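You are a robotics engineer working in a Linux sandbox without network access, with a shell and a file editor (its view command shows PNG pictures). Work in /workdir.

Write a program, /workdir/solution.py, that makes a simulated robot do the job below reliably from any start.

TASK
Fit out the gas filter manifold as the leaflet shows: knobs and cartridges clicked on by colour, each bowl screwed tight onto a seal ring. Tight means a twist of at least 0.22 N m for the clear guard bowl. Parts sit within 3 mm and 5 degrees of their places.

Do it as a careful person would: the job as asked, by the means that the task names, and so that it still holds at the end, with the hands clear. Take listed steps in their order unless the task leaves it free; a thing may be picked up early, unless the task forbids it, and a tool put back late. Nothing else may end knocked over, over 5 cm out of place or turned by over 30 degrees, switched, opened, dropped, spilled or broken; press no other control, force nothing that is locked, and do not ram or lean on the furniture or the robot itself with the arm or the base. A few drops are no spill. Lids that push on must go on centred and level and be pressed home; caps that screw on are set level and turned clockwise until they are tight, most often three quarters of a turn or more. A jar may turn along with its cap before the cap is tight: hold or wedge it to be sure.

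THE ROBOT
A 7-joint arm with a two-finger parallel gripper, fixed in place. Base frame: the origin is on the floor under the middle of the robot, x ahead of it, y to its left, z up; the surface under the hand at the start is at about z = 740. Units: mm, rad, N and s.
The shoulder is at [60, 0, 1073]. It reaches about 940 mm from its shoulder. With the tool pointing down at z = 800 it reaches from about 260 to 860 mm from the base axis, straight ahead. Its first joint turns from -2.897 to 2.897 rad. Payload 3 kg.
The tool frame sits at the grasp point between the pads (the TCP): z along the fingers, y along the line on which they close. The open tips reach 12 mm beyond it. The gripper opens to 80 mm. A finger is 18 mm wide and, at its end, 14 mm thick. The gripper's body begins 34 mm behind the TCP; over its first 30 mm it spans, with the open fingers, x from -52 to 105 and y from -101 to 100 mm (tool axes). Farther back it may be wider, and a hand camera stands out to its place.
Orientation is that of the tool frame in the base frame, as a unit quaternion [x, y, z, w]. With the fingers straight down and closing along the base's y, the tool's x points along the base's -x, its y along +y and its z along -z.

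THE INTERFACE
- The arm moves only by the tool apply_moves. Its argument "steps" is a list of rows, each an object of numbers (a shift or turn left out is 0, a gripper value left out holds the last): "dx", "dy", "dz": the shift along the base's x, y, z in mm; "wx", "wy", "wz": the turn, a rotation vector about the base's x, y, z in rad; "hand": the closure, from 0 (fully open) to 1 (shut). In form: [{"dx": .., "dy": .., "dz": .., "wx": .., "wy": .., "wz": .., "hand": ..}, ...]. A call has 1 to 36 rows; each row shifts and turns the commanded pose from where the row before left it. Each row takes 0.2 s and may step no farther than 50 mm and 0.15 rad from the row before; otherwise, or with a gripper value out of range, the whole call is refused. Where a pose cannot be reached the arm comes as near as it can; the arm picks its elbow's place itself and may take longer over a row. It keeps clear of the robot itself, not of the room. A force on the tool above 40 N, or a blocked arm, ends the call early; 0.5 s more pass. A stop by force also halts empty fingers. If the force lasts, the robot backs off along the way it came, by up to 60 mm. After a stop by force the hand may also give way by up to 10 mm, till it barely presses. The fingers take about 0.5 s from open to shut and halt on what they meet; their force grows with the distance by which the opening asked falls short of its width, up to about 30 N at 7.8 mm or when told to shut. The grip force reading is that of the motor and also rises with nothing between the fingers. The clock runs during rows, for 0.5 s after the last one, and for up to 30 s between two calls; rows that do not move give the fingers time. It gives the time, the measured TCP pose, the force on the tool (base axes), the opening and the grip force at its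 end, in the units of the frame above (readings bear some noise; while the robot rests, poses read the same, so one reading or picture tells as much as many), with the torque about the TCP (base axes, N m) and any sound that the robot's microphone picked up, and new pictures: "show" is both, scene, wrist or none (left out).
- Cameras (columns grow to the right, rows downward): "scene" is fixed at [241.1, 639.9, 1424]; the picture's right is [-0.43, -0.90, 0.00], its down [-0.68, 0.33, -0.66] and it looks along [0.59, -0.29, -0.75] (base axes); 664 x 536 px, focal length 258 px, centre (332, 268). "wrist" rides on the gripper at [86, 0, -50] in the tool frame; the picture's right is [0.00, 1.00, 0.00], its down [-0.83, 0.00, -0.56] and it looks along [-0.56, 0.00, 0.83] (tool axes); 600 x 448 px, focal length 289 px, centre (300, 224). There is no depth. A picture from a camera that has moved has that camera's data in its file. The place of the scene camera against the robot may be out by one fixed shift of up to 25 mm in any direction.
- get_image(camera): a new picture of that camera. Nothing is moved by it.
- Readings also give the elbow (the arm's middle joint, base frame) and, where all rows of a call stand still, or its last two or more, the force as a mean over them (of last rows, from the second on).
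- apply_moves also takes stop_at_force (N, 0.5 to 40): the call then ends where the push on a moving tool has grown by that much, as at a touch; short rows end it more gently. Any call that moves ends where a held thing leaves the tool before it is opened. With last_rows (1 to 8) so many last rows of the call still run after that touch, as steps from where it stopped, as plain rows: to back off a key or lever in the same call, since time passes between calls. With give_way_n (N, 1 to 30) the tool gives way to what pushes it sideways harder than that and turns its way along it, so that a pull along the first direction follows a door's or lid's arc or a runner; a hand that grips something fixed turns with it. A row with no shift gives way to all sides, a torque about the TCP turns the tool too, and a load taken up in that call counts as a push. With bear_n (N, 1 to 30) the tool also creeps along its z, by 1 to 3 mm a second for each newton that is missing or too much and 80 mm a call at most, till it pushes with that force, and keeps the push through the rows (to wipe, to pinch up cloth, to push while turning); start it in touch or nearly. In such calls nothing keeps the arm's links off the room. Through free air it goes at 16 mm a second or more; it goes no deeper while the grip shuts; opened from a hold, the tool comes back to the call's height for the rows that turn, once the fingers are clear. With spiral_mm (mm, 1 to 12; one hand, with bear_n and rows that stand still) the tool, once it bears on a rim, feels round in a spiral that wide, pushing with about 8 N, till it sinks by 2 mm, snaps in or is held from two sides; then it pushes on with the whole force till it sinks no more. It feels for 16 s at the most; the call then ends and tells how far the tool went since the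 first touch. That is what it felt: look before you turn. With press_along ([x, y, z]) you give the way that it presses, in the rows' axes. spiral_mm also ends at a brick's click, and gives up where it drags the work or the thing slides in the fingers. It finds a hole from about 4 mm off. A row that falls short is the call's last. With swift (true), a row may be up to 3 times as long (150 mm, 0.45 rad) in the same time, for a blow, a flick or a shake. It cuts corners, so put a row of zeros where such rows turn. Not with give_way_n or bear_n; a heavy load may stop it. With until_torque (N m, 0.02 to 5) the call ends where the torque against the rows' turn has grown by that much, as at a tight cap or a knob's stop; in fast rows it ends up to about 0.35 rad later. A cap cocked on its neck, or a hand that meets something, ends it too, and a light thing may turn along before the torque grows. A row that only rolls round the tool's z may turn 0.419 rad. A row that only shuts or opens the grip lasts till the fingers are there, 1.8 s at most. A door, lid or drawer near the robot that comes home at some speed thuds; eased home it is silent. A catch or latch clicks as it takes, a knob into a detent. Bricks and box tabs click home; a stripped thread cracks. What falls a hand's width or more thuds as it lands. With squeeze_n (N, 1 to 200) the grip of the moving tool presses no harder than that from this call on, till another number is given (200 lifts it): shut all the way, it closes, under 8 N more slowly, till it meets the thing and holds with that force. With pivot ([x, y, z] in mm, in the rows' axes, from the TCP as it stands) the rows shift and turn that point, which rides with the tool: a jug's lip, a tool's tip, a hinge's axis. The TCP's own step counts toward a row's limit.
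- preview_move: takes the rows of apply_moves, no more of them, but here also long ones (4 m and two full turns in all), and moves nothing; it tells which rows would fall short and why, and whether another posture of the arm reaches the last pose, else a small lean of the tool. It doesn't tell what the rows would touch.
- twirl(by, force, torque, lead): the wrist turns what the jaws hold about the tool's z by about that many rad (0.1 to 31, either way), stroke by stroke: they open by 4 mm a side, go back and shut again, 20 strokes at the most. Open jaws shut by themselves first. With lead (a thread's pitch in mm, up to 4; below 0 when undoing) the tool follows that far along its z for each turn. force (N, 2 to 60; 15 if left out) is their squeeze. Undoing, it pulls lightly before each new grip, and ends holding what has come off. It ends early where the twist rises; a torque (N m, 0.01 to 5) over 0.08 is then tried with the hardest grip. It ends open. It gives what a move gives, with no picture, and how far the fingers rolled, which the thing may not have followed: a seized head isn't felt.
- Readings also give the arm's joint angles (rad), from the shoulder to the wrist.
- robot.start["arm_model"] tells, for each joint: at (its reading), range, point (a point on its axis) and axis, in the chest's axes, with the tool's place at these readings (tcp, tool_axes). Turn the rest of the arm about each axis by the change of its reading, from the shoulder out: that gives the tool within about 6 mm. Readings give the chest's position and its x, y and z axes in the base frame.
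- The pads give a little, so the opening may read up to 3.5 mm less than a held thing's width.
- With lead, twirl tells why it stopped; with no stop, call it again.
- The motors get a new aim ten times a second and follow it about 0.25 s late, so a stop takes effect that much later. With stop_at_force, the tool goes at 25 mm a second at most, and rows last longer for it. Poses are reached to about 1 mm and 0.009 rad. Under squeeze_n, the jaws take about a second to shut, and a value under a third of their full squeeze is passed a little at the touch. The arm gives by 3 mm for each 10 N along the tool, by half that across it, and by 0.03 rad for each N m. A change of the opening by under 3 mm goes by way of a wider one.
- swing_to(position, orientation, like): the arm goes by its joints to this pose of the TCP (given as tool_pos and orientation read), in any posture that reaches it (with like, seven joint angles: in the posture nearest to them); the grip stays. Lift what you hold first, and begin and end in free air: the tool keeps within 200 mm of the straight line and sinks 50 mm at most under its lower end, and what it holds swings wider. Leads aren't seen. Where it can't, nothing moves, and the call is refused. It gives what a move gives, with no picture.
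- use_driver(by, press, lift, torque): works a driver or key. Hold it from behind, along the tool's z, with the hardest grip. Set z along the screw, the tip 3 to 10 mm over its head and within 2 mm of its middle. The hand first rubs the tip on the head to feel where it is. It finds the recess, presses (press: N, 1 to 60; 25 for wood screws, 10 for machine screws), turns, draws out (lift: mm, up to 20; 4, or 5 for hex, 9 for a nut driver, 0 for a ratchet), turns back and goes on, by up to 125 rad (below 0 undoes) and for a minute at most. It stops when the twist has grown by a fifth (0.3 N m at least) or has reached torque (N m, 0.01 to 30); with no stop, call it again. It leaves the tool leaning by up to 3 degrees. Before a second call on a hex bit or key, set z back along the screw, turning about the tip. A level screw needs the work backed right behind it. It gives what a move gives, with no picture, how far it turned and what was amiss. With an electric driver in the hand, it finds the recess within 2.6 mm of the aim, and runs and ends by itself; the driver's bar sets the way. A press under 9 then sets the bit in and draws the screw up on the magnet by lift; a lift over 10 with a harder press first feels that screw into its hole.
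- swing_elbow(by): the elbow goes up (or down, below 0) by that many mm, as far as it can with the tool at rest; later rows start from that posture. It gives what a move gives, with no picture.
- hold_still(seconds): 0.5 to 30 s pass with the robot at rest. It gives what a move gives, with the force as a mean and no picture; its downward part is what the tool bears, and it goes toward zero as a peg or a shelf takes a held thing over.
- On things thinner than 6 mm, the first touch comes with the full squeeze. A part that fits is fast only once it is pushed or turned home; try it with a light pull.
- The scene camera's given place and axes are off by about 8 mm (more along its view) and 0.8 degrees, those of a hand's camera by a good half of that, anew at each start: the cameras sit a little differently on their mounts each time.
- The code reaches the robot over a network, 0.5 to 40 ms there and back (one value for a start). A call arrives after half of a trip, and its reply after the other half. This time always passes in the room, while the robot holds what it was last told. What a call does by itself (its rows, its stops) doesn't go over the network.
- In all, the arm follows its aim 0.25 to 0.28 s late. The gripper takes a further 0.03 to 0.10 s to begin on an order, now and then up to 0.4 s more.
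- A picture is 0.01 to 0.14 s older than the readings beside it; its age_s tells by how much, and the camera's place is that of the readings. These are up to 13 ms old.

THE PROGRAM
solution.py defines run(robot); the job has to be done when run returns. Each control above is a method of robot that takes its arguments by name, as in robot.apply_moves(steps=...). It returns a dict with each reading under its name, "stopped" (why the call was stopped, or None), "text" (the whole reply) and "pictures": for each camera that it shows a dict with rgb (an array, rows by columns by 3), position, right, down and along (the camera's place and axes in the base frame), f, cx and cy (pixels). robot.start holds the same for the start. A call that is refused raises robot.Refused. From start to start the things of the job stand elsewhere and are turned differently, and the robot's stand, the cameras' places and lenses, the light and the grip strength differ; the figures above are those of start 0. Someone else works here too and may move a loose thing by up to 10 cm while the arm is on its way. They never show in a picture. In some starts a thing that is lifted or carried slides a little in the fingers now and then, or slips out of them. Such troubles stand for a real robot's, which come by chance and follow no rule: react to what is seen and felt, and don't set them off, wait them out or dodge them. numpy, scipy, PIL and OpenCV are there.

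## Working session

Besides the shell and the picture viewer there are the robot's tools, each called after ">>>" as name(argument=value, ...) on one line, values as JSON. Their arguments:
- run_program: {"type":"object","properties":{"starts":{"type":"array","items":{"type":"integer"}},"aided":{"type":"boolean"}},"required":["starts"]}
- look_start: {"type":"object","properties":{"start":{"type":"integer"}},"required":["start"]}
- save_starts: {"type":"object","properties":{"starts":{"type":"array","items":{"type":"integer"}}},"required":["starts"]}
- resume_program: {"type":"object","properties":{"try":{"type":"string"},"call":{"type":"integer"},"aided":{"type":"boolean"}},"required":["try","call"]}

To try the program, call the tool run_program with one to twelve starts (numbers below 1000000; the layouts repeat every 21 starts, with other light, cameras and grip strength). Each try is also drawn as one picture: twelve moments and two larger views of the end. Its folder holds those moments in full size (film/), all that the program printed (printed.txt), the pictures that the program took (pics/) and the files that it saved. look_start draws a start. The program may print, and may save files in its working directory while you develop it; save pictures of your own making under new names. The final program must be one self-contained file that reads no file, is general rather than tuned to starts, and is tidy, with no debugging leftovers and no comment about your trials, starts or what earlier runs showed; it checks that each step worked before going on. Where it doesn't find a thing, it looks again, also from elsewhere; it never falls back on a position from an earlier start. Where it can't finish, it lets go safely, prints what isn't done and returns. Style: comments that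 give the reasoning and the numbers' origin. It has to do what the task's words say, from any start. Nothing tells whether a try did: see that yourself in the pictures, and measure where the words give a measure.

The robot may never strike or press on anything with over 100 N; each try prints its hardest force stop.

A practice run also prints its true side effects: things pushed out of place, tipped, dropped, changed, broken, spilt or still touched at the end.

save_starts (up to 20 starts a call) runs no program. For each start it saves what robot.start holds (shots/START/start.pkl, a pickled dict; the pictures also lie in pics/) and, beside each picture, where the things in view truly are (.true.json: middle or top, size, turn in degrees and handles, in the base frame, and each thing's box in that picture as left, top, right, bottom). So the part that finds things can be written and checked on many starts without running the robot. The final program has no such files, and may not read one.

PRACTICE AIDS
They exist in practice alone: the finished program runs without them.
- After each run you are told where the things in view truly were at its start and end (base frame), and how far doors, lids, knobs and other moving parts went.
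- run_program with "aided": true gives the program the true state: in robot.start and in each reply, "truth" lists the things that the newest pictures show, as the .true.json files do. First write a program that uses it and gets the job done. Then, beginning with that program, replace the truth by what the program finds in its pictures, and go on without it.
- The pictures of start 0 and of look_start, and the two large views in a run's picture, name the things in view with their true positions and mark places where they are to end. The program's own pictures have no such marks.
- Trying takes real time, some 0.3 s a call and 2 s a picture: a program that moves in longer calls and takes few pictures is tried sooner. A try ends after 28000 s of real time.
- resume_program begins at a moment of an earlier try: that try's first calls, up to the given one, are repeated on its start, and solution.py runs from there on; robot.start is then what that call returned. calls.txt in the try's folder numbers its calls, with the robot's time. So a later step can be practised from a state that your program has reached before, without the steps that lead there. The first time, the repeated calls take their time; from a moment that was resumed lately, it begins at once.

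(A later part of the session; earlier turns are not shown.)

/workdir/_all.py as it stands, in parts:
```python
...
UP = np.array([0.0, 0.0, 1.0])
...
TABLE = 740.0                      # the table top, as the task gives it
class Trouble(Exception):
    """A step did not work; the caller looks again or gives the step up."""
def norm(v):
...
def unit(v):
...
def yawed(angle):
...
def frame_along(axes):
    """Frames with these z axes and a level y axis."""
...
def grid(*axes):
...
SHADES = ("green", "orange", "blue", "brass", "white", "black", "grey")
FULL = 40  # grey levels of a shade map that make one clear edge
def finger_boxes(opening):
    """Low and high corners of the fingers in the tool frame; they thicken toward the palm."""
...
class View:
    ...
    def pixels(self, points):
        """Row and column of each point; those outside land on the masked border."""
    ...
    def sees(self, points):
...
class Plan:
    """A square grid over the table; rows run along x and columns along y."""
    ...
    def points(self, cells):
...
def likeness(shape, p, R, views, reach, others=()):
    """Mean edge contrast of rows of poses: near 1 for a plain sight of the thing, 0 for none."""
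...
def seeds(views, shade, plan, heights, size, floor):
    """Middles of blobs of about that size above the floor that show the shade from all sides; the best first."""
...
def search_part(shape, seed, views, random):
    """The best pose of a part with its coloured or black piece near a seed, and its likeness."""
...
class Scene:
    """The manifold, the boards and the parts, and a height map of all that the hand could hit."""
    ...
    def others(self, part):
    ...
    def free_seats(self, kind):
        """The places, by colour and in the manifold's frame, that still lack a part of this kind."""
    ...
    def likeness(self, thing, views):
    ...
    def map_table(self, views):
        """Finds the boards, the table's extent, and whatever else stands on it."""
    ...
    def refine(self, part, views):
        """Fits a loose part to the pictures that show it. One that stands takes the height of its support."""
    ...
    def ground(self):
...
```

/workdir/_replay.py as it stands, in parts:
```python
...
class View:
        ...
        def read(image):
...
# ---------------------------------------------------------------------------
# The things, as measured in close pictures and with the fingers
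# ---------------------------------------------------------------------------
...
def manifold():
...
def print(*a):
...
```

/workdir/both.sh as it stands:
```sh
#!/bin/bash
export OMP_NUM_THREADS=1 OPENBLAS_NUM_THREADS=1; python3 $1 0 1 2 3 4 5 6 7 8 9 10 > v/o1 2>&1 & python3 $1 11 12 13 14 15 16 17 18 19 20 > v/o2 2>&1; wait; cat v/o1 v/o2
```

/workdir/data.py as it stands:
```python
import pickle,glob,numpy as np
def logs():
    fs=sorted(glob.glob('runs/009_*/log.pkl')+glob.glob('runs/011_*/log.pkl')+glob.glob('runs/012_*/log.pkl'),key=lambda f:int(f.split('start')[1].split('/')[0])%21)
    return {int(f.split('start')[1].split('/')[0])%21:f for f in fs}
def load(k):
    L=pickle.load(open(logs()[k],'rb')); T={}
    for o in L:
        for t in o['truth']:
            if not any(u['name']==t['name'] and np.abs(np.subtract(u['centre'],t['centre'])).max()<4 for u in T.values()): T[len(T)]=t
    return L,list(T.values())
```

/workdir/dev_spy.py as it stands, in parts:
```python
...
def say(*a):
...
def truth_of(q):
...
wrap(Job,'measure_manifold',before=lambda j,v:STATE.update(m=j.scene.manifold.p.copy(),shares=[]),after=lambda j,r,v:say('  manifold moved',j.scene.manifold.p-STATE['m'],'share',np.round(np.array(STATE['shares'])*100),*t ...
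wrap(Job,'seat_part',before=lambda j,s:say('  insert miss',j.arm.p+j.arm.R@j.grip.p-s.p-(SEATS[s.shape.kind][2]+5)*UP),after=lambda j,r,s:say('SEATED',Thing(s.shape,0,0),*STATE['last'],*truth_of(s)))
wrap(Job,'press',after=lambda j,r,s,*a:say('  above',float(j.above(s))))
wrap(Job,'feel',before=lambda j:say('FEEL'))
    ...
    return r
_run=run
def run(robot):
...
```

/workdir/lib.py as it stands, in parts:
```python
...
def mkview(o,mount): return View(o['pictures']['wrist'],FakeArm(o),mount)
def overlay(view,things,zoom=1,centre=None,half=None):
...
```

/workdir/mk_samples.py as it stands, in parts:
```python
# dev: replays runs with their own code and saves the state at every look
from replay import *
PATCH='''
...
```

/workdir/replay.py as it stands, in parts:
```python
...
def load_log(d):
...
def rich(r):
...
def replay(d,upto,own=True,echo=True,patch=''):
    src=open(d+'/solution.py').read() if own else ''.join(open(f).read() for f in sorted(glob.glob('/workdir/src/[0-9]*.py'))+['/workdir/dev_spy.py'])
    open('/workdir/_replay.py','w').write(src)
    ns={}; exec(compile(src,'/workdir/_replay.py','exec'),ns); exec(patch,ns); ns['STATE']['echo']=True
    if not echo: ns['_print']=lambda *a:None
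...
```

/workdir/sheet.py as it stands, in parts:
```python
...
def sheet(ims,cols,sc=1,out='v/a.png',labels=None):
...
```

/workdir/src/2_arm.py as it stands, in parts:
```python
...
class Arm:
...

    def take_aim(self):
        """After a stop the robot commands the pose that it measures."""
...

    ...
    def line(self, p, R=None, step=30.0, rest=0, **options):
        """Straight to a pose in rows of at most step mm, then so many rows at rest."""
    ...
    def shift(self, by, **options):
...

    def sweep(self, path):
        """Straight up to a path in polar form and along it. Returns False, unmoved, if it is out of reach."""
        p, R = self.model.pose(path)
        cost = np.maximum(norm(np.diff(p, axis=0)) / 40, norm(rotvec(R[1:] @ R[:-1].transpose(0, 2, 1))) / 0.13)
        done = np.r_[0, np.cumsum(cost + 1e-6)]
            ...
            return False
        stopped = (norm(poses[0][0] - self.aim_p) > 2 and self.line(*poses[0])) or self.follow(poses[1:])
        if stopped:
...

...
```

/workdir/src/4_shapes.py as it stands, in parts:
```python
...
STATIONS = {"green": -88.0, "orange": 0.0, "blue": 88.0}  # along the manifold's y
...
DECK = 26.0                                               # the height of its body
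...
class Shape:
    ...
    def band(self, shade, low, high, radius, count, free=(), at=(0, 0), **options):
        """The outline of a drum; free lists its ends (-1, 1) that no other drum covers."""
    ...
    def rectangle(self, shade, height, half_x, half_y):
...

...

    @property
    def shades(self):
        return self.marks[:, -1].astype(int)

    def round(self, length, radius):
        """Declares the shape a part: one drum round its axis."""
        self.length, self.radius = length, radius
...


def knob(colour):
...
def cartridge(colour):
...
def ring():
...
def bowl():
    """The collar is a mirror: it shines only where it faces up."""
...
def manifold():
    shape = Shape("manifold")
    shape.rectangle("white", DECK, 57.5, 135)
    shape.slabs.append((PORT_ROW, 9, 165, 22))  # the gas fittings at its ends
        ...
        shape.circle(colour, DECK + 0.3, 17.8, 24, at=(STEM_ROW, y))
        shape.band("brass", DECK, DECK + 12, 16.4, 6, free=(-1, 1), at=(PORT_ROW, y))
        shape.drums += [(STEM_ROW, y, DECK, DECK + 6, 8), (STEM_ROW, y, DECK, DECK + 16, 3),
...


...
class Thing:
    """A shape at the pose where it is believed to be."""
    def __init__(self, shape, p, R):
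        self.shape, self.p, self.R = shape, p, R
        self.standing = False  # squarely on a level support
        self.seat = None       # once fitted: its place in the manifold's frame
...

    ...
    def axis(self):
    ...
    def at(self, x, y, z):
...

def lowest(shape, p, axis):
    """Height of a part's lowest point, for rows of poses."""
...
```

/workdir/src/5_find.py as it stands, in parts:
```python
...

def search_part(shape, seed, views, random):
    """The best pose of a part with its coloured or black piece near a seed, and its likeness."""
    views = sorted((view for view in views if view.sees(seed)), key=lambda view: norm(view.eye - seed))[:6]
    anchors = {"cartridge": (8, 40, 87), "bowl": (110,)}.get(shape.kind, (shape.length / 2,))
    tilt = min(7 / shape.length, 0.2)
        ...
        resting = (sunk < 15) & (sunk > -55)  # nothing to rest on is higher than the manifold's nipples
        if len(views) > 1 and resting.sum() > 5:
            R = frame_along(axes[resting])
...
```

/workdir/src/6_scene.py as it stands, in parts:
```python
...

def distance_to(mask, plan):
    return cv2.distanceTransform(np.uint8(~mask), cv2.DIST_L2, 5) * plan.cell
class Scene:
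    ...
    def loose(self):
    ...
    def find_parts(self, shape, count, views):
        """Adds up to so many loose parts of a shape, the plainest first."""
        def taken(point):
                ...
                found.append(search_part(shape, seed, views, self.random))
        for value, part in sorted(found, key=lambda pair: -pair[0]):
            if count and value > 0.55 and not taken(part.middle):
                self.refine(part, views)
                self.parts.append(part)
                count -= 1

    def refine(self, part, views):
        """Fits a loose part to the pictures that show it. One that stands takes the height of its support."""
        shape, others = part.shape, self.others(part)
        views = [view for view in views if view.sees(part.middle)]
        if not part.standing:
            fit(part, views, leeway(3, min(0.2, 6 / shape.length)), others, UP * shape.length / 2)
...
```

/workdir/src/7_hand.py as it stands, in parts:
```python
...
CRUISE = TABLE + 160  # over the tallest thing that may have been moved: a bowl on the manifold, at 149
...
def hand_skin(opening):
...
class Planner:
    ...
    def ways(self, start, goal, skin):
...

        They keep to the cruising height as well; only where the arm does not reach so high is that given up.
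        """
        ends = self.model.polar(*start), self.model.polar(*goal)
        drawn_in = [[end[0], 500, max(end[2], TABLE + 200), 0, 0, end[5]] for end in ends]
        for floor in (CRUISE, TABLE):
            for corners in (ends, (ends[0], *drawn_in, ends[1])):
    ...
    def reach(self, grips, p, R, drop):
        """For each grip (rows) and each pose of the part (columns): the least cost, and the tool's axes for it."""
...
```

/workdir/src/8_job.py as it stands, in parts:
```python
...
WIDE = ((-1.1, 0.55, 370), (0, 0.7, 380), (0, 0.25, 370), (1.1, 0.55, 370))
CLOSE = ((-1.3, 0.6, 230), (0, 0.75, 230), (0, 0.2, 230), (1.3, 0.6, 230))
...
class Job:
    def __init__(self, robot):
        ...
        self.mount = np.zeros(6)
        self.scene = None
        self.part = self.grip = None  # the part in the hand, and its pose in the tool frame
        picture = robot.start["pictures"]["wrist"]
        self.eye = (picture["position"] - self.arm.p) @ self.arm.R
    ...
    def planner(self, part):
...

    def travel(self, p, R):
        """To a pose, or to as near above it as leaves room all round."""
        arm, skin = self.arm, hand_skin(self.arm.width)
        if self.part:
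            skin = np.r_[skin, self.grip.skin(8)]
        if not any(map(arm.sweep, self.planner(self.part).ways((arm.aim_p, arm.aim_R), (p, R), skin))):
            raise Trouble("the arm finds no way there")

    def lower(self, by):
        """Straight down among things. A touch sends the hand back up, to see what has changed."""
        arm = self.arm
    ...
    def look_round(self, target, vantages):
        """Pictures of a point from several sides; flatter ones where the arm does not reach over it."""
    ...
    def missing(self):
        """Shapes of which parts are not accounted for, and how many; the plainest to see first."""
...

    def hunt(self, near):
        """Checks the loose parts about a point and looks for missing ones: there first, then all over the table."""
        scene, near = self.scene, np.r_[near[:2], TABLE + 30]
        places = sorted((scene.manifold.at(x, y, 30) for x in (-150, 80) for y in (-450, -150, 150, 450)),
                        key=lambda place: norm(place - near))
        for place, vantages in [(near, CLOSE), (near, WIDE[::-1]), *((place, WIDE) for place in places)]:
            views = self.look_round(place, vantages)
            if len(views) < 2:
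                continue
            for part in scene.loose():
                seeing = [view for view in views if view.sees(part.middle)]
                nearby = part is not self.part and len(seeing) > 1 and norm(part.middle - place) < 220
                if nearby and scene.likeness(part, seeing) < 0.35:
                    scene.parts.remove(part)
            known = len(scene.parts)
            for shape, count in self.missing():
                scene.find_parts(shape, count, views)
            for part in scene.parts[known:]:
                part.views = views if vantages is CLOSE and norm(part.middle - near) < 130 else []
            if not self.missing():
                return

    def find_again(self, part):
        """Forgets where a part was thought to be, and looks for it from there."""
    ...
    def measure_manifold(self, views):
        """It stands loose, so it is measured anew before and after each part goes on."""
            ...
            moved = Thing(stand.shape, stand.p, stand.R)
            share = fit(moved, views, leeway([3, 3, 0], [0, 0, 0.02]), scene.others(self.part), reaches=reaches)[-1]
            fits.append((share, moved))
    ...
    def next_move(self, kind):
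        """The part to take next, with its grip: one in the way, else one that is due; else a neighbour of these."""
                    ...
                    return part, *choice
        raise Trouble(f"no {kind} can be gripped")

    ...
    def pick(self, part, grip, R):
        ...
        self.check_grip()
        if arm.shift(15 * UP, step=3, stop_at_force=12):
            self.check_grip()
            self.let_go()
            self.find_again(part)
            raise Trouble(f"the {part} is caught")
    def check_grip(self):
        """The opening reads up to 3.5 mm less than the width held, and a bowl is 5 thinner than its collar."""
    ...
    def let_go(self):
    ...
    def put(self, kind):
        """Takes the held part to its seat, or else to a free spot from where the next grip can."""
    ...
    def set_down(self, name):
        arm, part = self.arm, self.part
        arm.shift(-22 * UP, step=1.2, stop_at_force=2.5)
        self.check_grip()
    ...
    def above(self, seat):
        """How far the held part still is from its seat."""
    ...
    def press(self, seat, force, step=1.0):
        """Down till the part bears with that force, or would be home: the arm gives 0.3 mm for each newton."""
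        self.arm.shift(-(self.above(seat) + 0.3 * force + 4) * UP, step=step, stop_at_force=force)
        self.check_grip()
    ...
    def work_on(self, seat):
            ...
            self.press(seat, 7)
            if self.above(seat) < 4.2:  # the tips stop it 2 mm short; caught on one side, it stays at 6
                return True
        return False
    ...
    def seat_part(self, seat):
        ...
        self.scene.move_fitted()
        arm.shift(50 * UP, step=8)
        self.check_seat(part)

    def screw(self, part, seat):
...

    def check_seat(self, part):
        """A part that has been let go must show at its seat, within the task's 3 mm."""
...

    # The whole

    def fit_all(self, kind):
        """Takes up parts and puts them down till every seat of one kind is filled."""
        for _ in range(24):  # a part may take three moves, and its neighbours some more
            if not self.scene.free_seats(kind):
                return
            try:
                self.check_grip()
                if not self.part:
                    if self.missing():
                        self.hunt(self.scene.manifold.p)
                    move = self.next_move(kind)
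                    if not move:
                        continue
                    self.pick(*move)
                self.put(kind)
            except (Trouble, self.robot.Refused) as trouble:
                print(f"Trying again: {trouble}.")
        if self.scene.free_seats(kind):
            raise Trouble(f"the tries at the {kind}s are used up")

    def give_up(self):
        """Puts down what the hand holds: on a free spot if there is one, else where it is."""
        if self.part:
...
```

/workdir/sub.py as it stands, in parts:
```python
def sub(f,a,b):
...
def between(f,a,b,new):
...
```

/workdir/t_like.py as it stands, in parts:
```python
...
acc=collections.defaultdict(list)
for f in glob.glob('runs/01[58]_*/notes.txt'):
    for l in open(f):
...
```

```bash
cd /workdir && cat > mk_hunts.py <<'EOF'
# dev: saves the scene after the survey and the picture groups of the survey and of each hunt
from replay import *
import re
for d in sys.argv[1:]:
    notes=open(d+'/notes.txt').read().splitlines()
    n=int(next(l for l in notes if 'SURVEY' in l)[1:5])
    ns=replay(d,n,echo=False); j=ns['JOB']; S=j.scene
    L=load_log(d); pics=[(i,r) for i,(_,k,r) in enumerate(L) if isinstance(r,dict) and 'wrist' in r['pictures']]
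    groups=[[r for i,r in pics if i<=n][-13:]]; a=None
    for l in notes:
        if 'HUNT' in l: a=int(l[1:5])
        if ' found' in l and a is not None:
            g=[r for i,r in pics if a<i<=int(l[1:5])]
            groups+= [g[k:k+4] for k in range(0,len(g),4)][:3]; a=None
    pickle.dump(dict(mount=j.mount,manifold=(S.manifold.p,S.manifold.R),groups=groups),open('v/hunts_'+os.path.basename(d)+'.pkl','wb')); print(d,len(groups))
EOF
export OMP_NUM_THREADS=1 OPENBLAS_NUM_THREADS=1
python3 mk_hunts.py runs/018_start{0,3,5,8} runs/015_start{2,5} & sleep 2; sed 's#/workdir/_replay.py#/workdir/_replay2.py#g' replay.py > replay2.py; sed 's/from replay /from replay2 /' mk_hunts.py > mk_hunts2.py; python3 mk_hunts2.py runs/018_start{9,14,16,19} runs/015_start10; wait
```

```text
runs/018_start9 15
runs/018_start14 1
runs/018_start16 2
runs/018_start19 9
runs/015_start10 6
runs/018_start0 5
runs/018_start3 40
runs/018_start5 11
runs/018_start8 5
runs/015_start2 1
runs/015_start5 1
```

```bash
cd /workdir && cat > t_ghost.py <<'EOF'
# dev: all candidates of each kind in saved picture groups, labelled by the truth
from lib import *
from replay import rich
out=[]
for name in sys.argv[1:]:
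    H=pickle.load(open(f'v/hunts_{name}.pkl','rb')); rng=np.random.default_rng(0)
    G=[[mkview(rich(r),H['mount']) for r in g] for g in H['groups'][:8]]
    S=Scene(Thing(manifold(),*H['manifold']),rng); S.map_table(G[0])
    plan = Plan(S.manifold.p, 700, 5)
    cells = S.plan.cells(plan.points(np.indices((plan.size,) * 2).transpose(1, 2, 0)))
    floor = np.where(S.table & (S.into_heap < 25), S.ground(), np.inf)[cells]
    for gi,(g,V) in enumerate(zip(H['groups'],G)):
        if len(V)<2: continue
        T={t['name']+str(t['centre']):t for r in g for t in r['truth']}.values()
        shape=ring()
        for seed in seeds(V,'black',plan,TABLE+np.arange(2,70,5),44,floor)[:12]:
            v,q=search_part(shape,seed,V,rng)
            if q is None or v<0.45: continue
            S.refine(q,V)
            near=min(T,key=lambda t:norm(q.middle-t['centre']))
            real=min([norm(q.middle-t['centre']) for t in T if t['name'].endswith('ring')]+[99])
            out.append(dict(run=name,g=gi,v=v,p=q.p,R=q.R,standing=q.standing,real=real,near=(near['name'],norm(q.middle-near['centre']))))
pickle.dump(out,open(f'v/ghost_{sys.argv[1]}.pkl','wb'))
EOF
export OMP_NUM_THREADS=1 OPENBLAS_NUM_THREADS=1
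time (python3 t_ghost.py 018_start{0,3,5,8} 015_start{2,5} & python3 t_ghost.py 018_start{9,14,16,19} 015_start10; wait)
cat > t_ghost2.py <<'EOF'
from lib import *
from replay import rich
C=pickle.load(open('v/ghost_018_start0.pkl','rb'))+pickle.load(open('v/ghost_018_start9.pkl','rb'))
cache={}
def views(c):
    k=c['run'],c['g']
    if k not in cache:
        cache.clear(); H=pickle.load(open(f"v/hunts_{c['run']}.pkl",'rb')); cache[k]=[mkview(rich(r),H['mount']) for r in H['groups'][c['g']]]
    return cache[k]
rows=[]
for c in C:
    q=Thing(ring(),c['p'],c['R']); V=sorted((v for v in views(c) if v.sees(q.middle)),key=lambda v:norm(v.eye-q.middle))[:6]
    pts=q.p+(np.c_[19.2*yawed(np.arange(24)*np.pi/12)[:,0,:2],np.full(24,2)])@q.R.T
    b=np.concatenate([v.maps[SHADES.index('black')][v.pixels(pts)][v.sees(pts)] for v in V])/FULL if V else np.zeros(1)
    l=likeness(q.shape,q.p[None],q.R[None],V,2.5)[0] if V else 0
    c.update(l=l,b=np.percentile(b,[25,50]),n=len(V))
pickle.dump(C,open('v/ghost.pkl','wb'))
real=[c for c in C if c['real']<3]; gh=[c for c in C if c['real']>12]; mid=[c for c in C if 3<=c['real']<=12]
f=lambda c:print(c['run'],c['g'],'v %.2f l %.2f'%(c['v'],c['l']),c['b'],c['n'],c['standing'],round(c['real']),c['near'][0],round(c['near'][1]))
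print(len(real),len(gh),len(mid)); print('real lowest v'); [f(c) for c in sorted(real,key=lambda c:c['v'])[:10]]
print('real lowest b'); [f(c) for c in sorted(real,key=lambda c:c['b'][1])[:5]]
print('ghost'); [f(c) for c in sorted(gh,key=lambda c:-c['v'])[:22]]; print('mid'); [f(c) for c in mid[:6]]
EOF
python3 t_ghost2.py
```

```text
Traceback (most recent call last):
  File "/workdir/t_ghost.py", line 19, in <module>
    S.refine(q,V)
    ~~~~~~~~^^^^^
  File "/workdir/_all.py", line 868, in refine
    fit(part, views, leeway(3, 0), others)
    ~~~^^^^^^^^^^^^^^^^^^^^^^^^^^^^^^^^^^^
  File "/workdir/_all.py", line 713, in fit
    rows, misses, weights = map(np.concatenate, (rows, misses, weights))
    ^^^^^^^^^^^^^^^^^^^^^
ValueError: need at least one array to concatenate
Traceback (most recent call last):
  File "/workdir/t_ghost.py", line 19, in <module>
    S.refine(q,V)
    ~~~~~~~~^^^^^
  File "/workdir/_all.py", line 868, in refine
    fit(part, views, leeway(3, 0), others)
    ~~~^^^^^^^^^^^^^^^^^^^^^^^^^^^^^^^^^^^
  File "/workdir/_all.py", line 713, in fit
    rows, misses, weights = map(np.concatenate, (rows, misses, weights))
    ^^^^^^^^^^^^^^^^^^^^^
ValueError: need at least one array to concatenate

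real	1m24.854s
user	2m18.418s
sys	0m1.309s
Traceback (most recent call last):
  File "/workdir/t_ghost2.py", line 3, in <module>
    C=pickle.load(open('v/ghost_018_start0.pkl','rb'))+pickle.load(open('v/ghost_018_start9.pkl','rb'))
                  ~~~~^^^^^^^^^^^^^^^^^^^^^^^^^^^^^^^
FileNotFoundError: [Errno 2] No such file or directory: 'v/ghost_018_start0.pkl'
```

```bash
cd /workdir && python3 - <<'EOF'
from sub import *
sub('src/6_scene.py','''        views = [view for view in views if view.sees(part.middle)]
        if not part.standing:''','''        views = [view for view in views if view.sees(part.middle)] or views
        if not part.standing:''')
EOF
export OMP_NUM_THREADS=1 OPENBLAS_NUM_THREADS=1
(python3 t_ghost.py 018_start{0,3,5,8} 015_start{2,5} & python3 t_ghost.py 018_start{9,14,16,19} 015_start10; wait); python3 t_ghost2.py
```

```text
84 106 20
real lowest v
018_start8 3 v 0.50 l 0.71 [0.   3.99] 3 True 2 black seal ring 2
018_start3 0 v 0.55 l 0.70 [3.58 3.67] 6 True 1 black seal ring 1
018_start19 3 v 0.59 l 0.97 [3.72 3.92] 4 False 2 black seal ring 2
018_start0 4 v 0.62 l 0.50 [1.97 2.4 ] 3 True 1 black seal ring 1
015_start10 5 v 0.66 l 0.49 [2.06 2.21] 2 True 2 black seal ring 2
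018_start14 0 v 0.70 l 0.92 [3.8  3.98] 6 False 2 black seal ring 2
018_start5 6 v 0.70 l 0.61 [0.  3.6] 3 True 2 black seal ring 2
018_start8 0 v 0.71 l 0.84 [3.83 4.03] 6 False 2 black seal ring 2
018_start3 0 v 0.72 l 0.69 [3.6  3.75] 6 True 1 black seal ring 1
018_start5 0 v 0.73 l 0.94 [3.62 3.73] 6 False 2 black seal ring 2
real lowest b
018_start5 1 v 0.81 l 0.00 [0. 0.] 0 True 2 black seal ring 2
015_start10 5 v 0.66 l 0.49 [2.06 2.21] 2 True 2 black seal ring 2
018_start0 4 v 0.62 l 0.50 [1.97 2.4 ] 3 True 1 black seal ring 1
018_start19 2 v 0.82 l 0.70 [0.   3.34] 3 True 2 black seal ring 2
018_start5 2 v 0.76 l 0.61 [0.  3.4] 3 True 2 black seal ring 2
ghost
018_start5 2 v 0.72 l 0.49 [0.   3.79] 2 True 15 black seal ring 15
018_start3 5 v 0.72 l 0.69 [2.82 3.38] 2 False 99 green oxygen cartridge 71
018_start5 4 v 0.71 l 0.50 [0.   2.95] 2 True 15 black seal ring 15
018_start3 3 v 0.67 l 0.74 [3.11 4.04] 1 True 18 black seal ring 18
018_start9 2 v 0.66 l 0.42 [1.58 2.41] 1 True 99 gas filter leaflet 106
018_start3 7 v 0.65 l 0.57 [2.04 3.55] 2 True 30 black seal ring 30
018_start9 2 v 0.64 l 0.64 [2.36 3.15] 2 False 99 clear guard bowl 97
018_start5 4 v 0.62 l 0.43 [1.85 2.58] 3 True 99 bowl board 34
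018_start3 5 v 0.62 l 0.52 [2.01 3.34] 2 True 31 black seal ring 31
018_start5 7 v 0.62 l 0.45 [2.15 2.41] 2 True 99 bowl board 38
018_start3 3 v 0.60 l 0.66 [3.65 3.69] 2 False 99 green oxygen cartridge 45
018_start16 1 v 0.60 l 0.60 [4.22 4.46] 2 False 99 clear guard bowl 75
018_start3 3 v 0.59 l 0.58 [3.46 3.55] 3 False 99 green oxygen cartridge 101
018_start9 3 v 0.59 l 0.47 [2.08 2.49] 4 True 73 black seal ring 73
018_start5 7 v 0.58 l 0.41 [2.45 2.75] 4 True 99 bowl board 86
018_start0 1 v 0.57 l 0.45 [1.84 2.27] 2 True 96 clear guard bowl 48
018_start3 5 v 0.57 l 0.56 [2.74 3.58] 3 False 99 green oxygen cartridge 108
018_start0 4 v 0.57 l 0.45 [1.63 2.33] 2 True 99 bowl board 44
018_start5 5 v 0.57 l 0.53 [2.44 3.67] 3 False 99 green valve knob 90
018_start5 2 v 0.57 l 0.36 [1.85 2.4 ] 3 True 99 bowl board 37
018_start5 2 v 0.56 l 0.41 [1.9  2.33] 3 True 99 bowl board 86
018_start3 7 v 0.55 l 0.52 [2.2  3.08] 3 False 99 green valve knob 106
mid
018_start0 1 v 0.82 l 0.88 [2.86 3.74] 3 True 4 black seal ring 4
018_start0 1 v 0.82 l 0.74 [3.31 3.74] 4 True 4 black seal ring 4
018_start0 1 v 0.92 l 0.86 [3.12 3.5 ] 3 True 4 black seal ring 4
018_start0 2 v 0.69 l 0.76 [0.7  3.98] 3 False 4 black seal ring 4
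018_start0 4 v 0.58 l 0.49 [0.82 2.45] 3 False 7 black seal ring 7
018_start3 3 v 0.68 l 0.77 [3.38 4.42] 3 True 5 black seal ring 5
```

```bash
cd /workdir && cat sheet.py; cat > t_ghost3.py <<'EOF'
from lib import *
from replay import rich
C=pickle.load(open('v/ghost.pkl','rb'))
sel=[c for c in C if c['real']<3 and 1<c['b'][1]<3]+sorted([c for c in C if c['real']>40 and c['b'][1]>3 and c['v']>0.54],key=lambda c:-c['v'])[:8]+[c for c in C if c['real']<3 and c['v']<0.6][:2]
ims=[];lab=[]
for c in sel:
    H=pickle.load(open(f"v/hunts_{c['run']}.pkl",'rb')); V=[mkview(rich(r),H['mount']) for r in H['groups'][c['g']]]
    q=Thing(ring(),c['p'],c['R']); V=sorted((v for v in V if v.sees(q.middle)),key=lambda v:norm(v.eye-q.middle))[:2]
    for v in (V*2)[:2]: ims.append(overlay(v,[q],2,q.middle,45)); lab.append((c['run'][4:],c['g'],round(c['v'],2)))
sheet(ims,6,1,labels=lab)
EOF
python3 t_ghost3.py
```

```text
import sys
from data import *
from PIL import Image, ImageDraw
def sheet(ims,cols,sc=1,out='v/a.png',labels=None):
    w=int(max(i.shape[1] for i in ims)*sc); h=int(max(i.shape[0] for i in ims)*sc)
    W=Image.new('RGB',(w*cols,h*((len(ims)+cols-1)//cols)))
    for k,a in enumerate(ims):
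        im=Image.fromarray(np.ascontiguousarray(a)); im=im.resize((int(a.shape[1]*sc),int(a.shape[0]*sc)),Image.LANCZOS)
        if labels: ImageDraw.Draw(im).text((3,3),str(labels[k]),fill=(255,255,0))
        W.paste(im,((k%cols)*w,(k//cols)*h))
    W.save(out)
if __name__=='__main__':
    ims=[];lab=[]
    for k in map(int,sys.argv[1].split(',')):
        L,T=load(k)
        for i in map(int,sys.argv[2].split(',')): ims.append(L[i]['pictures']['wrist']['rgb'][::-1,::-1]); lab.append((k,i))
    sheet(ims,int(sys.argv[3]),float(sys.argv[4]),labels=lab)
```

View /workdir/v/a.png

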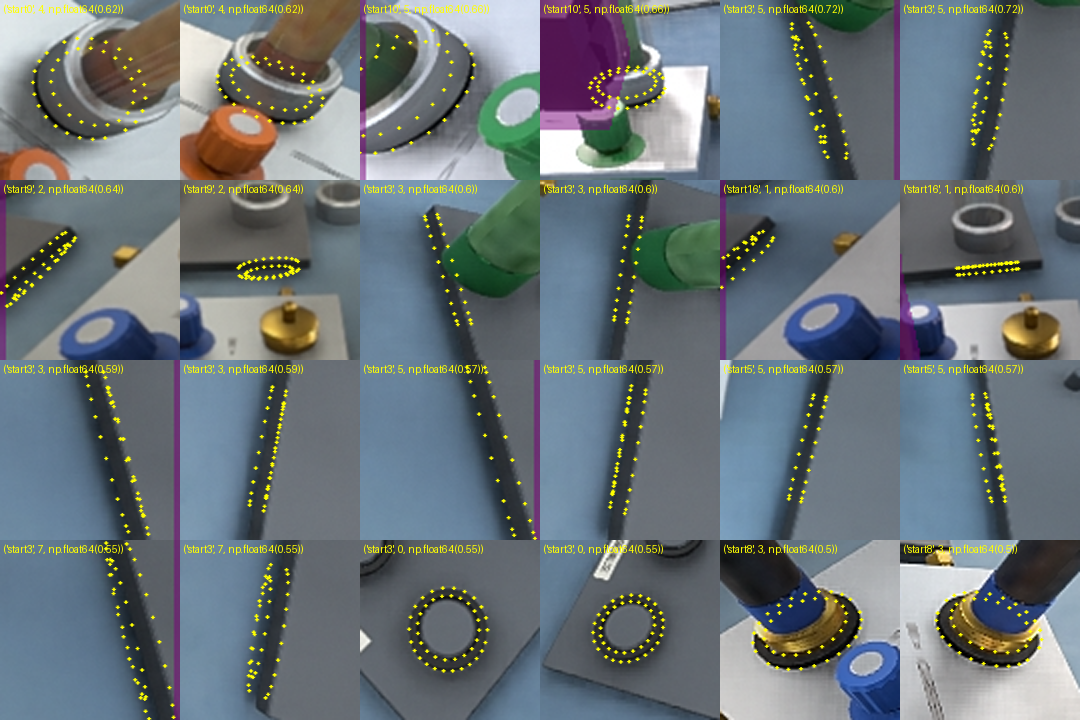

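```bash
cd /workdir && cat > t_ghost.py <<'EOF'
# dev: all candidates of each kind in saved picture groups, labelled by the truth
from lib import *
from replay import rich
out=[]; cal=pickle.load(open('cal.pkl','rb'))
for name in sys.argv[1:]:
    rng=np.random.default_rng(0)
    if name.isdigit():
        L,T0=load(int(name)); mount,p,R=cal[int(name)]; G=[[mkview(o,mount) for o in L[-13:]]]; TT=[T0]
    else:
        H=pickle.load(open(f'v/hunts_{name}.pkl','rb')); p,R=H['manifold']
        G=[[mkview(rich(r),H['mount']) for r in g] for g in H['groups'][:7]]; TT=[list({t['name']+str(t['centre']):t for r in g for t in r['truth']}.values()) for g in H['groups'][:7]]
    S=Scene(Thing(manifold(),p,R),rng); S.map_table(G[0])
    plan = Plan(S.manifold.p, 700, 5)
    cells = S.plan.cells(plan.points(np.indices((plan.size,) * 2).transpose(1, 2, 0)))
    floor = np.where(S.table & (S.into_heap < 25), S.ground(), np.inf)[cells]
    for gi,(T,V) in enumerate(zip(TT,G)):
        if len(V)<2: continue
        for shape in [cartridge(c) for c in STATIONS]+[knob(c) for c in STATIONS]+[ring(),bowl()]:
            size = {"ring": 44, "bowl": 30}.get(shape.kind, 20)
            heights = TABLE + np.arange(2, 140 if shape.length > 50 else 70, plan.cell)
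            for seed in seeds(V,shape.colour or 'black',plan,heights,size,floor)[:4 if shape.colour else 8]:
                v,q=search_part(shape,seed,V,rng)
                if q is None or v<0.45: continue
                S.refine(q,V)
                W=sorted((w for w in V if w.sees(q.middle)),key=lambda w:norm(w.eye-q.middle))[:6]
                near=min(T,key=lambda t:norm(q.middle-t['centre']))
                real=min([norm(q.middle-t['centre']) for t in T if t['name'].endswith(shape.kind) and t['name'].startswith(shape.colour or '')]+[99])
                out.append(dict(kind=shape.kind,colour=shape.colour,run=name,g=gi,v=v,l=S.likeness(q,W) if W else 0,n=len(W),p=q.p,R=q.R,standing=q.standing,real=real,near=(near['name'],norm(q.middle-near['centre'])),m=(q.middle-p)@R))
pickle.dump(out,open(f'v/ghost_{sys.argv[1]}.pkl','wb'))
EOF
export OMP_NUM_THREADS=1 OPENBLAS_NUM_THREADS=1
time (python3 t_ghost.py 018_start{0,3,5,8} 015_start2 1 4 6 7 11 12 & python3 t_ghost.py 018_start{9,14,16,19} 015_start10 13 15 17 18 20; wait)
```

```text
Still running in the background as job /tmp/bash_jobs.1000/42393824d2ab (pid 4110).
```

```bash
cd /workdir && cat > t_w.py <<'EOF'
import pickle,glob,numpy as np,re,collections
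acc=collections.defaultdict(list)
for d in sorted(glob.glob('runs/018_*')):
    L=pickle.load(open(d+'/log.pkl','rb')); kind=None
    for l in open(d+'/notes.txt'):
        m=re.search(r'PICK (?:\w+ )?(ring|knob|bowl|cartridge)',l)
        if m: kind=m[1]
        if 'gripped' in l:
            n=int(l[1:5]); acc[kind].append((L[n][2]['contact_force'][2],L[n-2][2]['contact_force'][2],L[n][2]['gripper_width']))
for k,v in acc.items():
    v=np.array(v); print(k,len(v),'after lift',np.percentile(v[:,0],[0,5,50,95,100]).round(1),'before',np.percentile(v[:,1],[0,50,100]).round(1),'w',np.percentile(v[:,2],[0,5,50,100]).round(1))
EOF
python3 t_w.py; cat /tmp/bash_jobs.1000/42393824d2ab/std*
```

```text
Traceback (most recent call last):
  File "/workdir/t_w.py", line 9, in <module>
    n=int(l[1:5]); acc[kind].append((L[n][2]['contact_force'][2],L[n-2][2]['contact_force'][2],L[n][2]['gripper_width']))
                                                                 ~~~~~~~~~^^^^^^^^^^^^^^^^^
KeyError: 'contact_force'
```

```bash
cd /workdir && sed -i "s/L\[n-2\]\[2\]\['contact_force'\]\[2\]/L[n-2][2].get('contact_force',[0,0,0])[2]/" t_w.py && python3 t_w.py; grep -n "gripped" runs/018_start9/notes.txt | tail -2;  python3 -c "
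import pickle
L=pickle.load(open('runs/018_start9/log.pkl','rb'))
for i in range(474,484): print(i,L[i][0],L[i][2].get('contact_force'),L[i][2].get('gripper_width'),L[i][2].get('stopped'))"
```

```text
bowl 30 after lift [-1.9 -1.8 -0.8  0.4  0.7] before [-0.8 -0.   1.1] w [38.6 39.1 40.3 40.8]
knob 26 after lift [-1.3 -1.  -0.1  0.8  0.9] before [-1.2 -0.   1.2] w [23.3 23.4 23.6 23.8]
ring 40 after lift [-5.8 -1.   0.   0.7  0.9] before [-0.8  0.   2.5] w [36.4 40.6 41.7 55.9]
cartridge 31 after lift [-1.4 -1.1 -0.5  0.2  0.5] before [-1.5  0.   1. ] w [24.3 24.5 25.  25.6]
212:[ 502    787] PRINT Trying again: no ring can be gripped.
213:[ 502    787] PRINT Trying again: no ring can be gripped.
474 apply_moves [0.5, -3.3, 3.8] 36.4 None
475 apply_moves [0.4, 0.6, -5.8] 36.4 None
476 preview_move None None None
477 apply_moves [0.1, -0.2, -5.6] 36.4 None
478 apply_moves [-0.9, 1.4, -4.3] 36.3 None
479 apply_moves [-0.4, 0.7, -5.3] 36.3 None
480 apply_moves [-0.5, 0.7, -5.3] 36.3 None
481 preview_move None None None
482 apply_moves [-0.4, 1.1, -5.6] 36.3 None
483 apply_moves [-1.1, -0.3, 5.2] 0.0 stopped in row 5: the held thing left the tool; the commanded pose is now the measured one
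```

```bash
cd /workdir && python3 - <<'EOF'
from sub import *
sub('src/4_shapes.py','shape.rectangle("white", DECK, 57.5, 135)','shape.rectangle("white", DECK, 57.3, 134.9)')
sub('src/4_shapes.py','shape.band("brass", DECK, DECK + 12, 16.4','shape.band("brass", DECK + 1, DECK + 12, 16.4')
# arm: pace of a sweep
sub('src/2_arm.py','''    def sweep(self, path):
        """Straight up to a path in polar form and along it. Returns False, unmoved, if it is out of reach."""''','''    def sweep(self, path, step=40.0):
        """Straight up to a path in polar form and along it. Returns False, unmoved, if it is out of reach."""''')
sub('src/2_arm.py','norm(np.diff(p, axis=0)) / 40,','norm(np.diff(p, axis=0)) / step,')
sub('src/2_arm.py','self.line(*poses[0])) or','self.line(*poses[0], step)) or')
sub('src/2_arm.py','''    def take_aim(self):''','''    @property
    def tips(self):
        """Height of the fingers' lowest point."""
        return min((self.p + grid(*zip(*box)) @ self.R.T)[:, 2].min() for box in finger_boxes(self.width))

    def take_aim(self):''')
sub('src/7_hand.py','''        They keep to the cruising height as well; only where the arm does not reach so high is that given up.
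''','''        An empty hand keeps to the cruising height where the arm reaches it; a part is carried low.
''')
sub('src/7_hand.py','for floor in (CRUISE, TABLE):','for floor in (TABLE,) if self.part else (CRUISE, TABLE):')
J='src/8_job.py'
between(J,'    def travel(self, p, R):','    def lower(self','''    def travel(self, p, R):
        """To a pose, or to as near above it as leaves room all round."""
        arm, skin, step = self.arm, hand_skin(self.arm.width), 40
        if self.part:  # gently, as one carries small things near a table's edge
            skin, step = np.r_[skin, self.grip.skin(8)], 14
        ways = self.planner(self.part).ways((arm.aim_p, arm.aim_R), (p, R), skin)
        if not any(arm.sweep(path, step) for path in ways):
            raise Trouble("the arm finds no way there")

''')
sub(J,'''scene.others(self.part), reaches=reaches)[-1]''','''scene.others(self.part), reaches=reaches).max()''')
sub(J,'''        if arm.shift(15 * UP, step=3, stop_at_force=12):
            self.check_grip()
            self.let_go()
''','''        start = arm.aim_p
        if arm.shift(15 * UP, step=3, rest=3, stop_at_force=12) or arm.force[2] < -3:  # no part weighs over 1 N
            self.check_grip()
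            self.scene.failures.append((start, R))
            arm.line(start, step=3, stop_at_force=12)
            self.let_go()
''')
sub(J,'arm.shift(-22 * UP, step=1.2, stop_at_force=2.5)','arm.shift(-28 * UP, step=1.2, stop_at_force=2.5)')
sub(J,'''        """Down till the part bears with that force, or would be home: the arm gives 0.3 mm for each newton."""
        self.arm.shift(-(self.above(seat) + 0.3 * force + 4) * UP, step=step, stop_at_force=force)''','''        """Down till the part bears with that force. It aims well past home: the arm gives 0.3 mm for each newton."""
        self.arm.shift(-(self.above(seat) + 0.3 * force + 10) * UP, step=step, stop_at_force=force)''')
sub(J,'''            if self.above(seat) < 4.2:  # the tips stop it 2 mm short; caught on one side, it stays at 6
''','''            if arm.tips < seat.p[2] + 1.5 or self.above(seat) < 2.5:  # caught on one side, it stays 6 mm high
''')
sub(J,'''        arm.shift(50 * UP, step=8)
        self.check_seat(part)
''','''        arm.shift(50 * UP, step=8)
''')
between(J,'    def check_seat(self, part):','    # The whole','''    def inspect(self, kind):
        """Each fitted part of a kind must look more like being home than like having stopped short of it."""
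        scene = self.scene
        views = self.look_round(scene.manifold.at(0, 0, 60), CLOSE)
        self.measure_manifold(views)
        for part in [part for part in scene.parts if part.shape.kind == kind]:
            p, R = shortfalls(part)
            scores = likeness(part.shape, np.r_[[part.p], p], np.r_[[part.R], R], views, 2)
            if scores.argmax() > 0 or scores[0] < 0.25:
                part.seat, part.standing, part.views = None, kind != "ring", views
                part.p, part.R = p[scores[1:].argmax()], R[scores[1:].argmax()]
                scene.refine(part, views)
                print(f"The {part} does not sit right.")

''')
between(J,'    def fit_all(self, kind):','    def give_up','''    def fit_all(self, kind):
        """Takes up parts and puts them down till every seat of one kind is filled."""
        for _ in range(24):  # a part may take three moves, and its neighbours some more
            try:
                self.check_grip()
                if not self.scene.free_seats(kind):
                    self.inspect(kind)
                if not self.scene.free_seats(kind):
                    return
                if not self.part:
                    if self.missing():
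                        self.hunt(self.scene.manifold.p)
                    move = self.next_move(kind)
                    if not move:
                        continue
                    self.pick(*move)
                self.put(kind)
            except (Trouble, self.robot.Refused) as trouble:
                print(f"Trying again: {trouble}.")
        raise Trouble(f"the tries at the {kind}s are used up")

''')
sub('src/4_shapes.py','''def lowest(shape, p, axis):''','''def shortfalls(part):
    """Poses at which a part stops short of its seat: 6 mm high, or for a ring with one side on top of its boss."""
    if part.shape.kind != "ring":
        return part.p + 6 * UP[None], part.R[None]
    sides = yawed(np.arange(12) * np.pi / 6)[:, 0]
    return part.p + 6.5 * UP - 1.5 * sides, frame_along(unit(UP - 0.3 * sides))


def lowest(shape, p, axis):''')
EOF
cat /tmp/bash_jobs.1000/42393824d2ab/std*
```

```text
(no output)
```

```bash
cd /workdir && cat /tmp/bash_jobs.1000/42393824d2ab/std*; cat > t_ghost2.py <<'EOF'
import pickle,numpy as np
C=pickle.load(open('v/ghost_018_start0.pkl','rb'))+pickle.load(open('v/ghost_018_start9.pkl','rb'))
on=lambda c:abs(c['m'][0])<50 and abs(c['m'][1])<110
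f=lambda c:'%.2f/%.2f n%d%s%s'%(c['l'],c['v'],c['n'],'s' if c['standing'] else '','M' if on(c) else '')
for k in ('knob','cartridge','ring','bowl'):
    real=[c for c in C if c['kind']==k and c['real']<4 and c['n']>=2 and c['v']>0.5 and not on(c)]; gh=[c for c in C if c['kind']==k and c['real']>15 and c['n']>=2]
    print(k,len(real),len(gh)); print('  real ',[f(c) for c in sorted(real,key=lambda c:c['l'])[:10]])
    print('  ghost',[f(c)+' '+c['near'][0].split()[-1]+'%d'%c['near'][1] for c in sorted(gh,key=lambda c:-c['l'])[:12]])
EOF
python3 t_ghost2.py
```

```text
real	18m13.325s
user	32m33.885s
sys	0m3.904s
knob 72 268
  real  ['0.74/0.73 n6', '0.74/0.76 n6', '0.75/0.76 n6', '0.77/0.76 n6', '0.82/1.00 n6s', '0.82/0.90 n6', '0.83/0.93 n5s', '0.86/1.01 n6s', '0.88/1.02 n4s', '0.88/1.02 n6s']
  ghost ['0.79/0.63 n4 cartridge40', '0.79/0.46 n4 cartridge39', '0.79/0.49 n4 cartridge37', '0.79/0.61 n4 cartridge39', '0.78/0.78 n5 cartridge38', '0.78/0.75 n3 cartridge36', '0.78/0.79 n4 cartridge38', '0.77/0.79 n4 cartridge38', '0.76/0.49 n2 cartridge34', '0.75/0.68 n4 cartridge39', '0.75/0.61 n4 cartridge38', '0.75/0.57 n5 cartridge39']
cartridge 180 44
  real  ['0.53/0.65 n6s', '0.53/0.65 n6s', '0.53/0.54 n6', '0.54/0.53 n4', '0.59/0.75 n5s', '0.59/0.69 n2s', '0.60/0.75 n6s', '0.60/0.70 n6s', '0.61/0.72 n3s', '0.64/0.75 n6s']
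  ghost ['0.75/0.75 n2 knob34', '0.66/0.64 n3 knob38', '0.61/0.62 n2 knob40', '0.59/0.60 n2 knob48', '0.58/0.57 n2M knob43', '0.58/0.60 n3 knob51', '0.57/0.52 n2 cartridge50', '0.57/0.57 n2 cartridge37', '0.55/0.45 n2 cartridge49', '0.55/0.60 n2M knob28', '0.54/0.56 n2M knob30', '0.54/0.54 n2M manifold10']
ring 77 76
  real  ['0.69/0.69 n6s', '0.70/0.66 n6s', '0.70/0.64 n6', '0.73/0.57 n6s', '0.73/0.84 n6s', '0.75/0.77 n6s', '0.76/0.87 n5s', '0.77/0.83 n6s', '0.77/0.82 n6s', '0.78/0.70 n6s']
  ghost ['0.71/0.67 n2 bowl94', '0.61/0.62 n2 bowl74', '0.58/0.58 n3 cartridge103', '0.54/0.58 n3 cartridge107', '0.54/0.52 n3 knob100', '0.51/0.52 n4 bowl52', '0.51/0.71 n2sM ring15', '0.51/0.51 n4 bowl49', '0.48/0.48 n6 bowl49', '0.48/0.47 n3 ring61', '0.47/0.54 n3 bowl52', '0.47/0.59 n4s ring72']
bowl 95 25
  real  ['0.57/0.59 n2', '0.59/0.59 n6', '0.59/0.68 n6s', '0.60/0.75 n6s', '0.61/0.75 n6s', '0.62/0.70 n6s', '0.62/0.73 n6s', '0.62/0.76 n6s', '0.63/0.74 n6s', '0.63/0.74 n6s']
  ghost ['0.79/0.68 n2 ring48', '0.68/0.64 n2 ring51', '0.65/0.62 n2 ring49', '0.64/0.59 n3 ring49', '0.58/0.56 n2 ring50', '0.54/0.52 n4 ring45', '0.51/0.50 n2 knob29', '0.50/0.51 n6 ring47', '0.50/0.50 n3 board110', '0.49/0.55 n2M cartridge10', '0.49/0.49 n4 ring49', '0.47/0.53 n2 ring53']
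```

```bash
cd /workdir && python3 - <<'EOF'
from sub import *
S='src/6_scene.py'; J='src/8_job.py'
sub(S,'''        for value, part in sorted(found, key=lambda pair: -pair[0]):
            if count and value > 0.55 and not taken(part.middle):
                self.refine(part, views)
                self.parts.append(part)
                count -= 1
''','''        for value, part in sorted(found, key=lambda pair: -pair[0]):
            if count and value > 0.55 and not taken(part.middle):
                self.refine(part, views)
                seeing = nearest_views(part.middle, views)
                if len(seeing) > 2 and self.likeness(part, seeing) > PLAIN[shape.kind]:
                    self.parts.append(part)
                    count -= 1
''')
sub(S,'''def distance_to(mask, plan):''','''# The least likeness, from three sides or more, that tells a part from its look-alikes: an empty
# pedestal or a board's dark edge from a ring, a coloured disc from a knob. Long parts hide one another more.
PLAIN = {"knob": 0.65, "ring": 0.62, "cartridge": 0.5, "bowl": 0.5}


def distance_to(mask, plan):''')
sub('src/5_find.py','''def search_part(shape, seed, views, random):
    """The best pose of a part with its coloured or black piece near a seed, and its likeness."""
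    views = sorted((view for view in views if view.sees(seed)), key=lambda view: norm(view.eye - seed))[:6]
''','''def nearest_views(point, views):
    return sorted((view for view in views if view.sees(point)), key=lambda view: norm(view.eye - point))[:6]


def search_part(shape, seed, views, random):
    """The best pose of a part with its coloured or black piece near a seed, and its likeness."""
    views = nearest_views(seed, views)
''')
sub('src/5_find.py','if len(views) > 1 and resting.sum() > 5:','if len(views) > 2 and resting.sum() > 5:')
sub(J,'''        self.scene = None
''','''        self.scene = None
        self.hunts_left = 0           # searches of the whole table that may still end in vain
''')
between(J,'    def hunt(self, near):','    def find_again','''    def hunt(self, near):
        """Checks the loose parts about a point and looks for missing ones: there first, then all over the table."""
        scene, near = self.scene, np.r_[near[:2], TABLE + 30]
        places = sorted((scene.manifold.at(x, y, 30) for x in (-150, 80) for y in (-450, -150, 150, 450)),
                        key=lambda place: norm(place - near)) if self.hunts_left else []
        for place, vantages in [(near, CLOSE), (near, WIDE[::-1]), *((place, WIDE) for place in places)]:
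            views = self.look_round(place, vantages)
            for part in scene.loose():
                seeing = nearest_views(part.middle, views)
                nearby = part is not self.part and len(seeing) > 1 and norm(part.middle - place) < 220
                if nearby and scene.likeness(part, seeing) < 0.35:
                    scene.parts.remove(part)
            known = len(scene.parts)
            for shape, count in self.missing() if len(views) > 2 else []:
                scene.find_parts(shape, count, views)
            for part in scene.parts[known:]:
                part.views = views if vantages is CLOSE and norm(part.middle - near) < 130 else []
            if not self.missing():
                return
        self.hunts_left = max(self.hunts_left - 1, 0)

''')
sub(J,'''        raise Trouble(f"no {kind} can be gripped")''','''        for part in due[:1]:
            self.find_again(part)
        raise Trouble(f"no {kind} can be gripped" if due else f"a {kind} is not to be found")''')
sub(J,'''        for _ in range(24):  # a part''','''        self.hunts_left = 3
        for _ in range(24):  # a part''')
sub(J,'''                    if self.missing():
''','''                    if self.missing() and self.hunts_left:
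''')
sub('dev_spy.py','''_run=run''','''_like=likeness
def likeness(shape,p,R,views,reach,others=()):
    r=_like(shape,p,R,views,reach,others)
    if reach==2 and len(p) in (2,13): say('INSPECT',shape.kind,len(views),'home',float(r[0]),'short',float(r[1:].max()),*truth_of(Thing(shape,p[0],R[0])))
    return r
_run=run''')
sub('dev_spy.py',"say('SEATED',Thing(s.shape,0,0),*STATE['last'],*truth_of(s))","say('SEATED',Thing(s.shape,0,0))")
sub('dev_spy.py',"say('  above',float(j.above(s)))","say('  above',float(j.above(s)),'tips',float(j.arm.tips-s.p[2]))")
EOF
cat > x_hang.py <<'EOF'


# ---- development: the first ring is let go hung on its boss ----
_work=Job.work_on
def _hang(j,seat):
    if STATE.get('hung'): return _work(j,seat)
    STATE['hung']=True; a=j.arm
    side=a.R[:,0]*[1,1,0]*(1 if int(a.p[0])%2 else -1)
    a.shift(2.2*side,step=1); j.press(seat,3); say('HANG'); return True
Job.work_on=_hang
EOF
cat > t_parts.py <<'EOF'
from lib import *
cal=pickle.load(open('cal.pkl','rb')); out={}
for k in map(int,sys.argv[1:]) if sys.argv[1:] else range(21):
    L,T=load(k); mount,p,R=cal[k]; rng=np.random.default_rng(0)
    V=[mkview(o,mount) for o in L[-13:]]
    S=Scene(Thing(manifold(),p,R),rng); t0=time.time(); S.map_table(V); line=[]
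    for shape,n in [(cartridge(c),1) for c in STATIONS]+[(knob(c),1) for c in STATIONS]+[(ring(),3),(bowl(),3)]:
        n0=len(S.parts); S.find_parts(shape,n,V)
        if len(S.parts)<n0+n: line.append(f'MISSING {shape.kind}')
    for q in S.parts:
        c=[t for t in T if t['name'].endswith(q.shape.kind) and (q.shape.colour is None or t['name'].startswith(q.shape.colour))]
        t=min(c,key=lambda t:norm(q.middle-t['centre'])); e=norm(q.middle-t['centre']); dt=np.degrees(np.arccos(q.axis[2]))-t['tilt']
        l=S.likeness(q,nearest_views(q.middle,V))
        if l<PLAIN[q.shape.kind]+0.07 or e>2 or abs(dt)>4: line.append(f"{q.shape.kind[0]}{l:.2f}[{e:.1f},{dt:.0f}deg,T{t['tilt']}]")
    print(k,' '.join(line),round(time.time()-t0),flush=True)
EOF
./build.sh dev_spy.py x_hang.py; ./both.sh t_parts.py
```

```text
0 b0.85[2.0,0deg,T0] 45
1  51
2  48
3  44
4 k0.89[2.2,0deg,T0] b0.64[2.4,-1deg,T91] 62
5 r0.87[2.6,5deg,T0] b0.83[2.1,0deg,T0] b0.80[2.1,0deg,T0] 44
6  48
7  50
8 k0.91[2.2,0deg,T0] k0.94[2.2,1deg,T31] 44
9 MISSING knob 42
10 b0.77[2.3,0deg,T0] b0.74[2.9,1deg,T91] 37
11  52
12  47
13 c0.90[2.5,2deg,T90] 46
14  44
15  70
16  42
17  47
18  46
19 MISSING bowl 54
20  39
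```

```bash
cd /workdir && cat > t_p2.py <<'EOF'
from lib import *
cal=pickle.load(open('cal.pkl','rb'))
for k,kind in ((9,'knob'),(19,'bowl')):
    L,T=load(k); mount,p,R=cal[k]; rng=np.random.default_rng(0)
    V=[mkview(o,mount) for o in L[-13:]]
    S=Scene(Thing(manifold(),p,R),rng); S.map_table(V)
    f=Scene.likeness
    def g(s,q,v):
        r=f(s,q,v)
        if q.shape.kind==kind:
            t=min(T,key=lambda t:norm(q.middle-t['centre'])); print(k,q,len(v),round(r,2),q.standing,t['name'],t['tilt'],q.middle-t['centre'],(q.middle-p)@R)
        return r
    Scene.likeness=g
    for shape,n in [(cartridge(c),1) for c in STATIONS]+[(knob(c),1) for c in STATIONS]+[(ring(),3),(bowl(),3)]: S.find_parts(shape,n,V)
    Scene.likeness=f
    print([(t['name'],np.round((t['centre']-p)@R).tolist(),t['tilt'],len(nearest_views(np.array(t['centre'],float),V))) for t in T if t['name'].endswith(kind)])
EOF
python3 t_p2.py
```

```text
9 green knob 4 0.92 True green valve knob 0 [1.   0.19 0.5 ] [ -41.28 -446.09    8.5 ]
9 orange knob 6 0.6 True orange valve knob 31 [-1.41 -0.11 -4.5 ] [-139.33 -233.76    8.5 ]
9 blue knob 6 0.88 True blue valve knob 0 [ 0.7  -0.32  0.5 ] [-121.85 -332.08   18.5 ]
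[('blue valve knob', [-123.0, -332.0, 18.0], 0, 6), ('orange valve knob', [-138.0, -234.0, 13.0], 31, 6), ('green valve knob', [-42.0, -446.0, 8.0], 0, 4)]
19 bowl 5 0.79 True clear guard bowl 0 [-1.06  1.24  0.5 ] [ 91.99 334.35  59.5 ]
19 bowl 6 0.63 True clear guard bowl 0 [-0.43  0.58  0.5 ] [-17.81 303.65  69.5 ]
[('clear guard bowl', [92.0, 333.0, 59.0], 0, 5), ('clear guard bowl', [-18.0, 303.0, 69.0], 0, 6), ('clear guard bowl', [118.0, 212.0, 21.0], 91, 6)]
```

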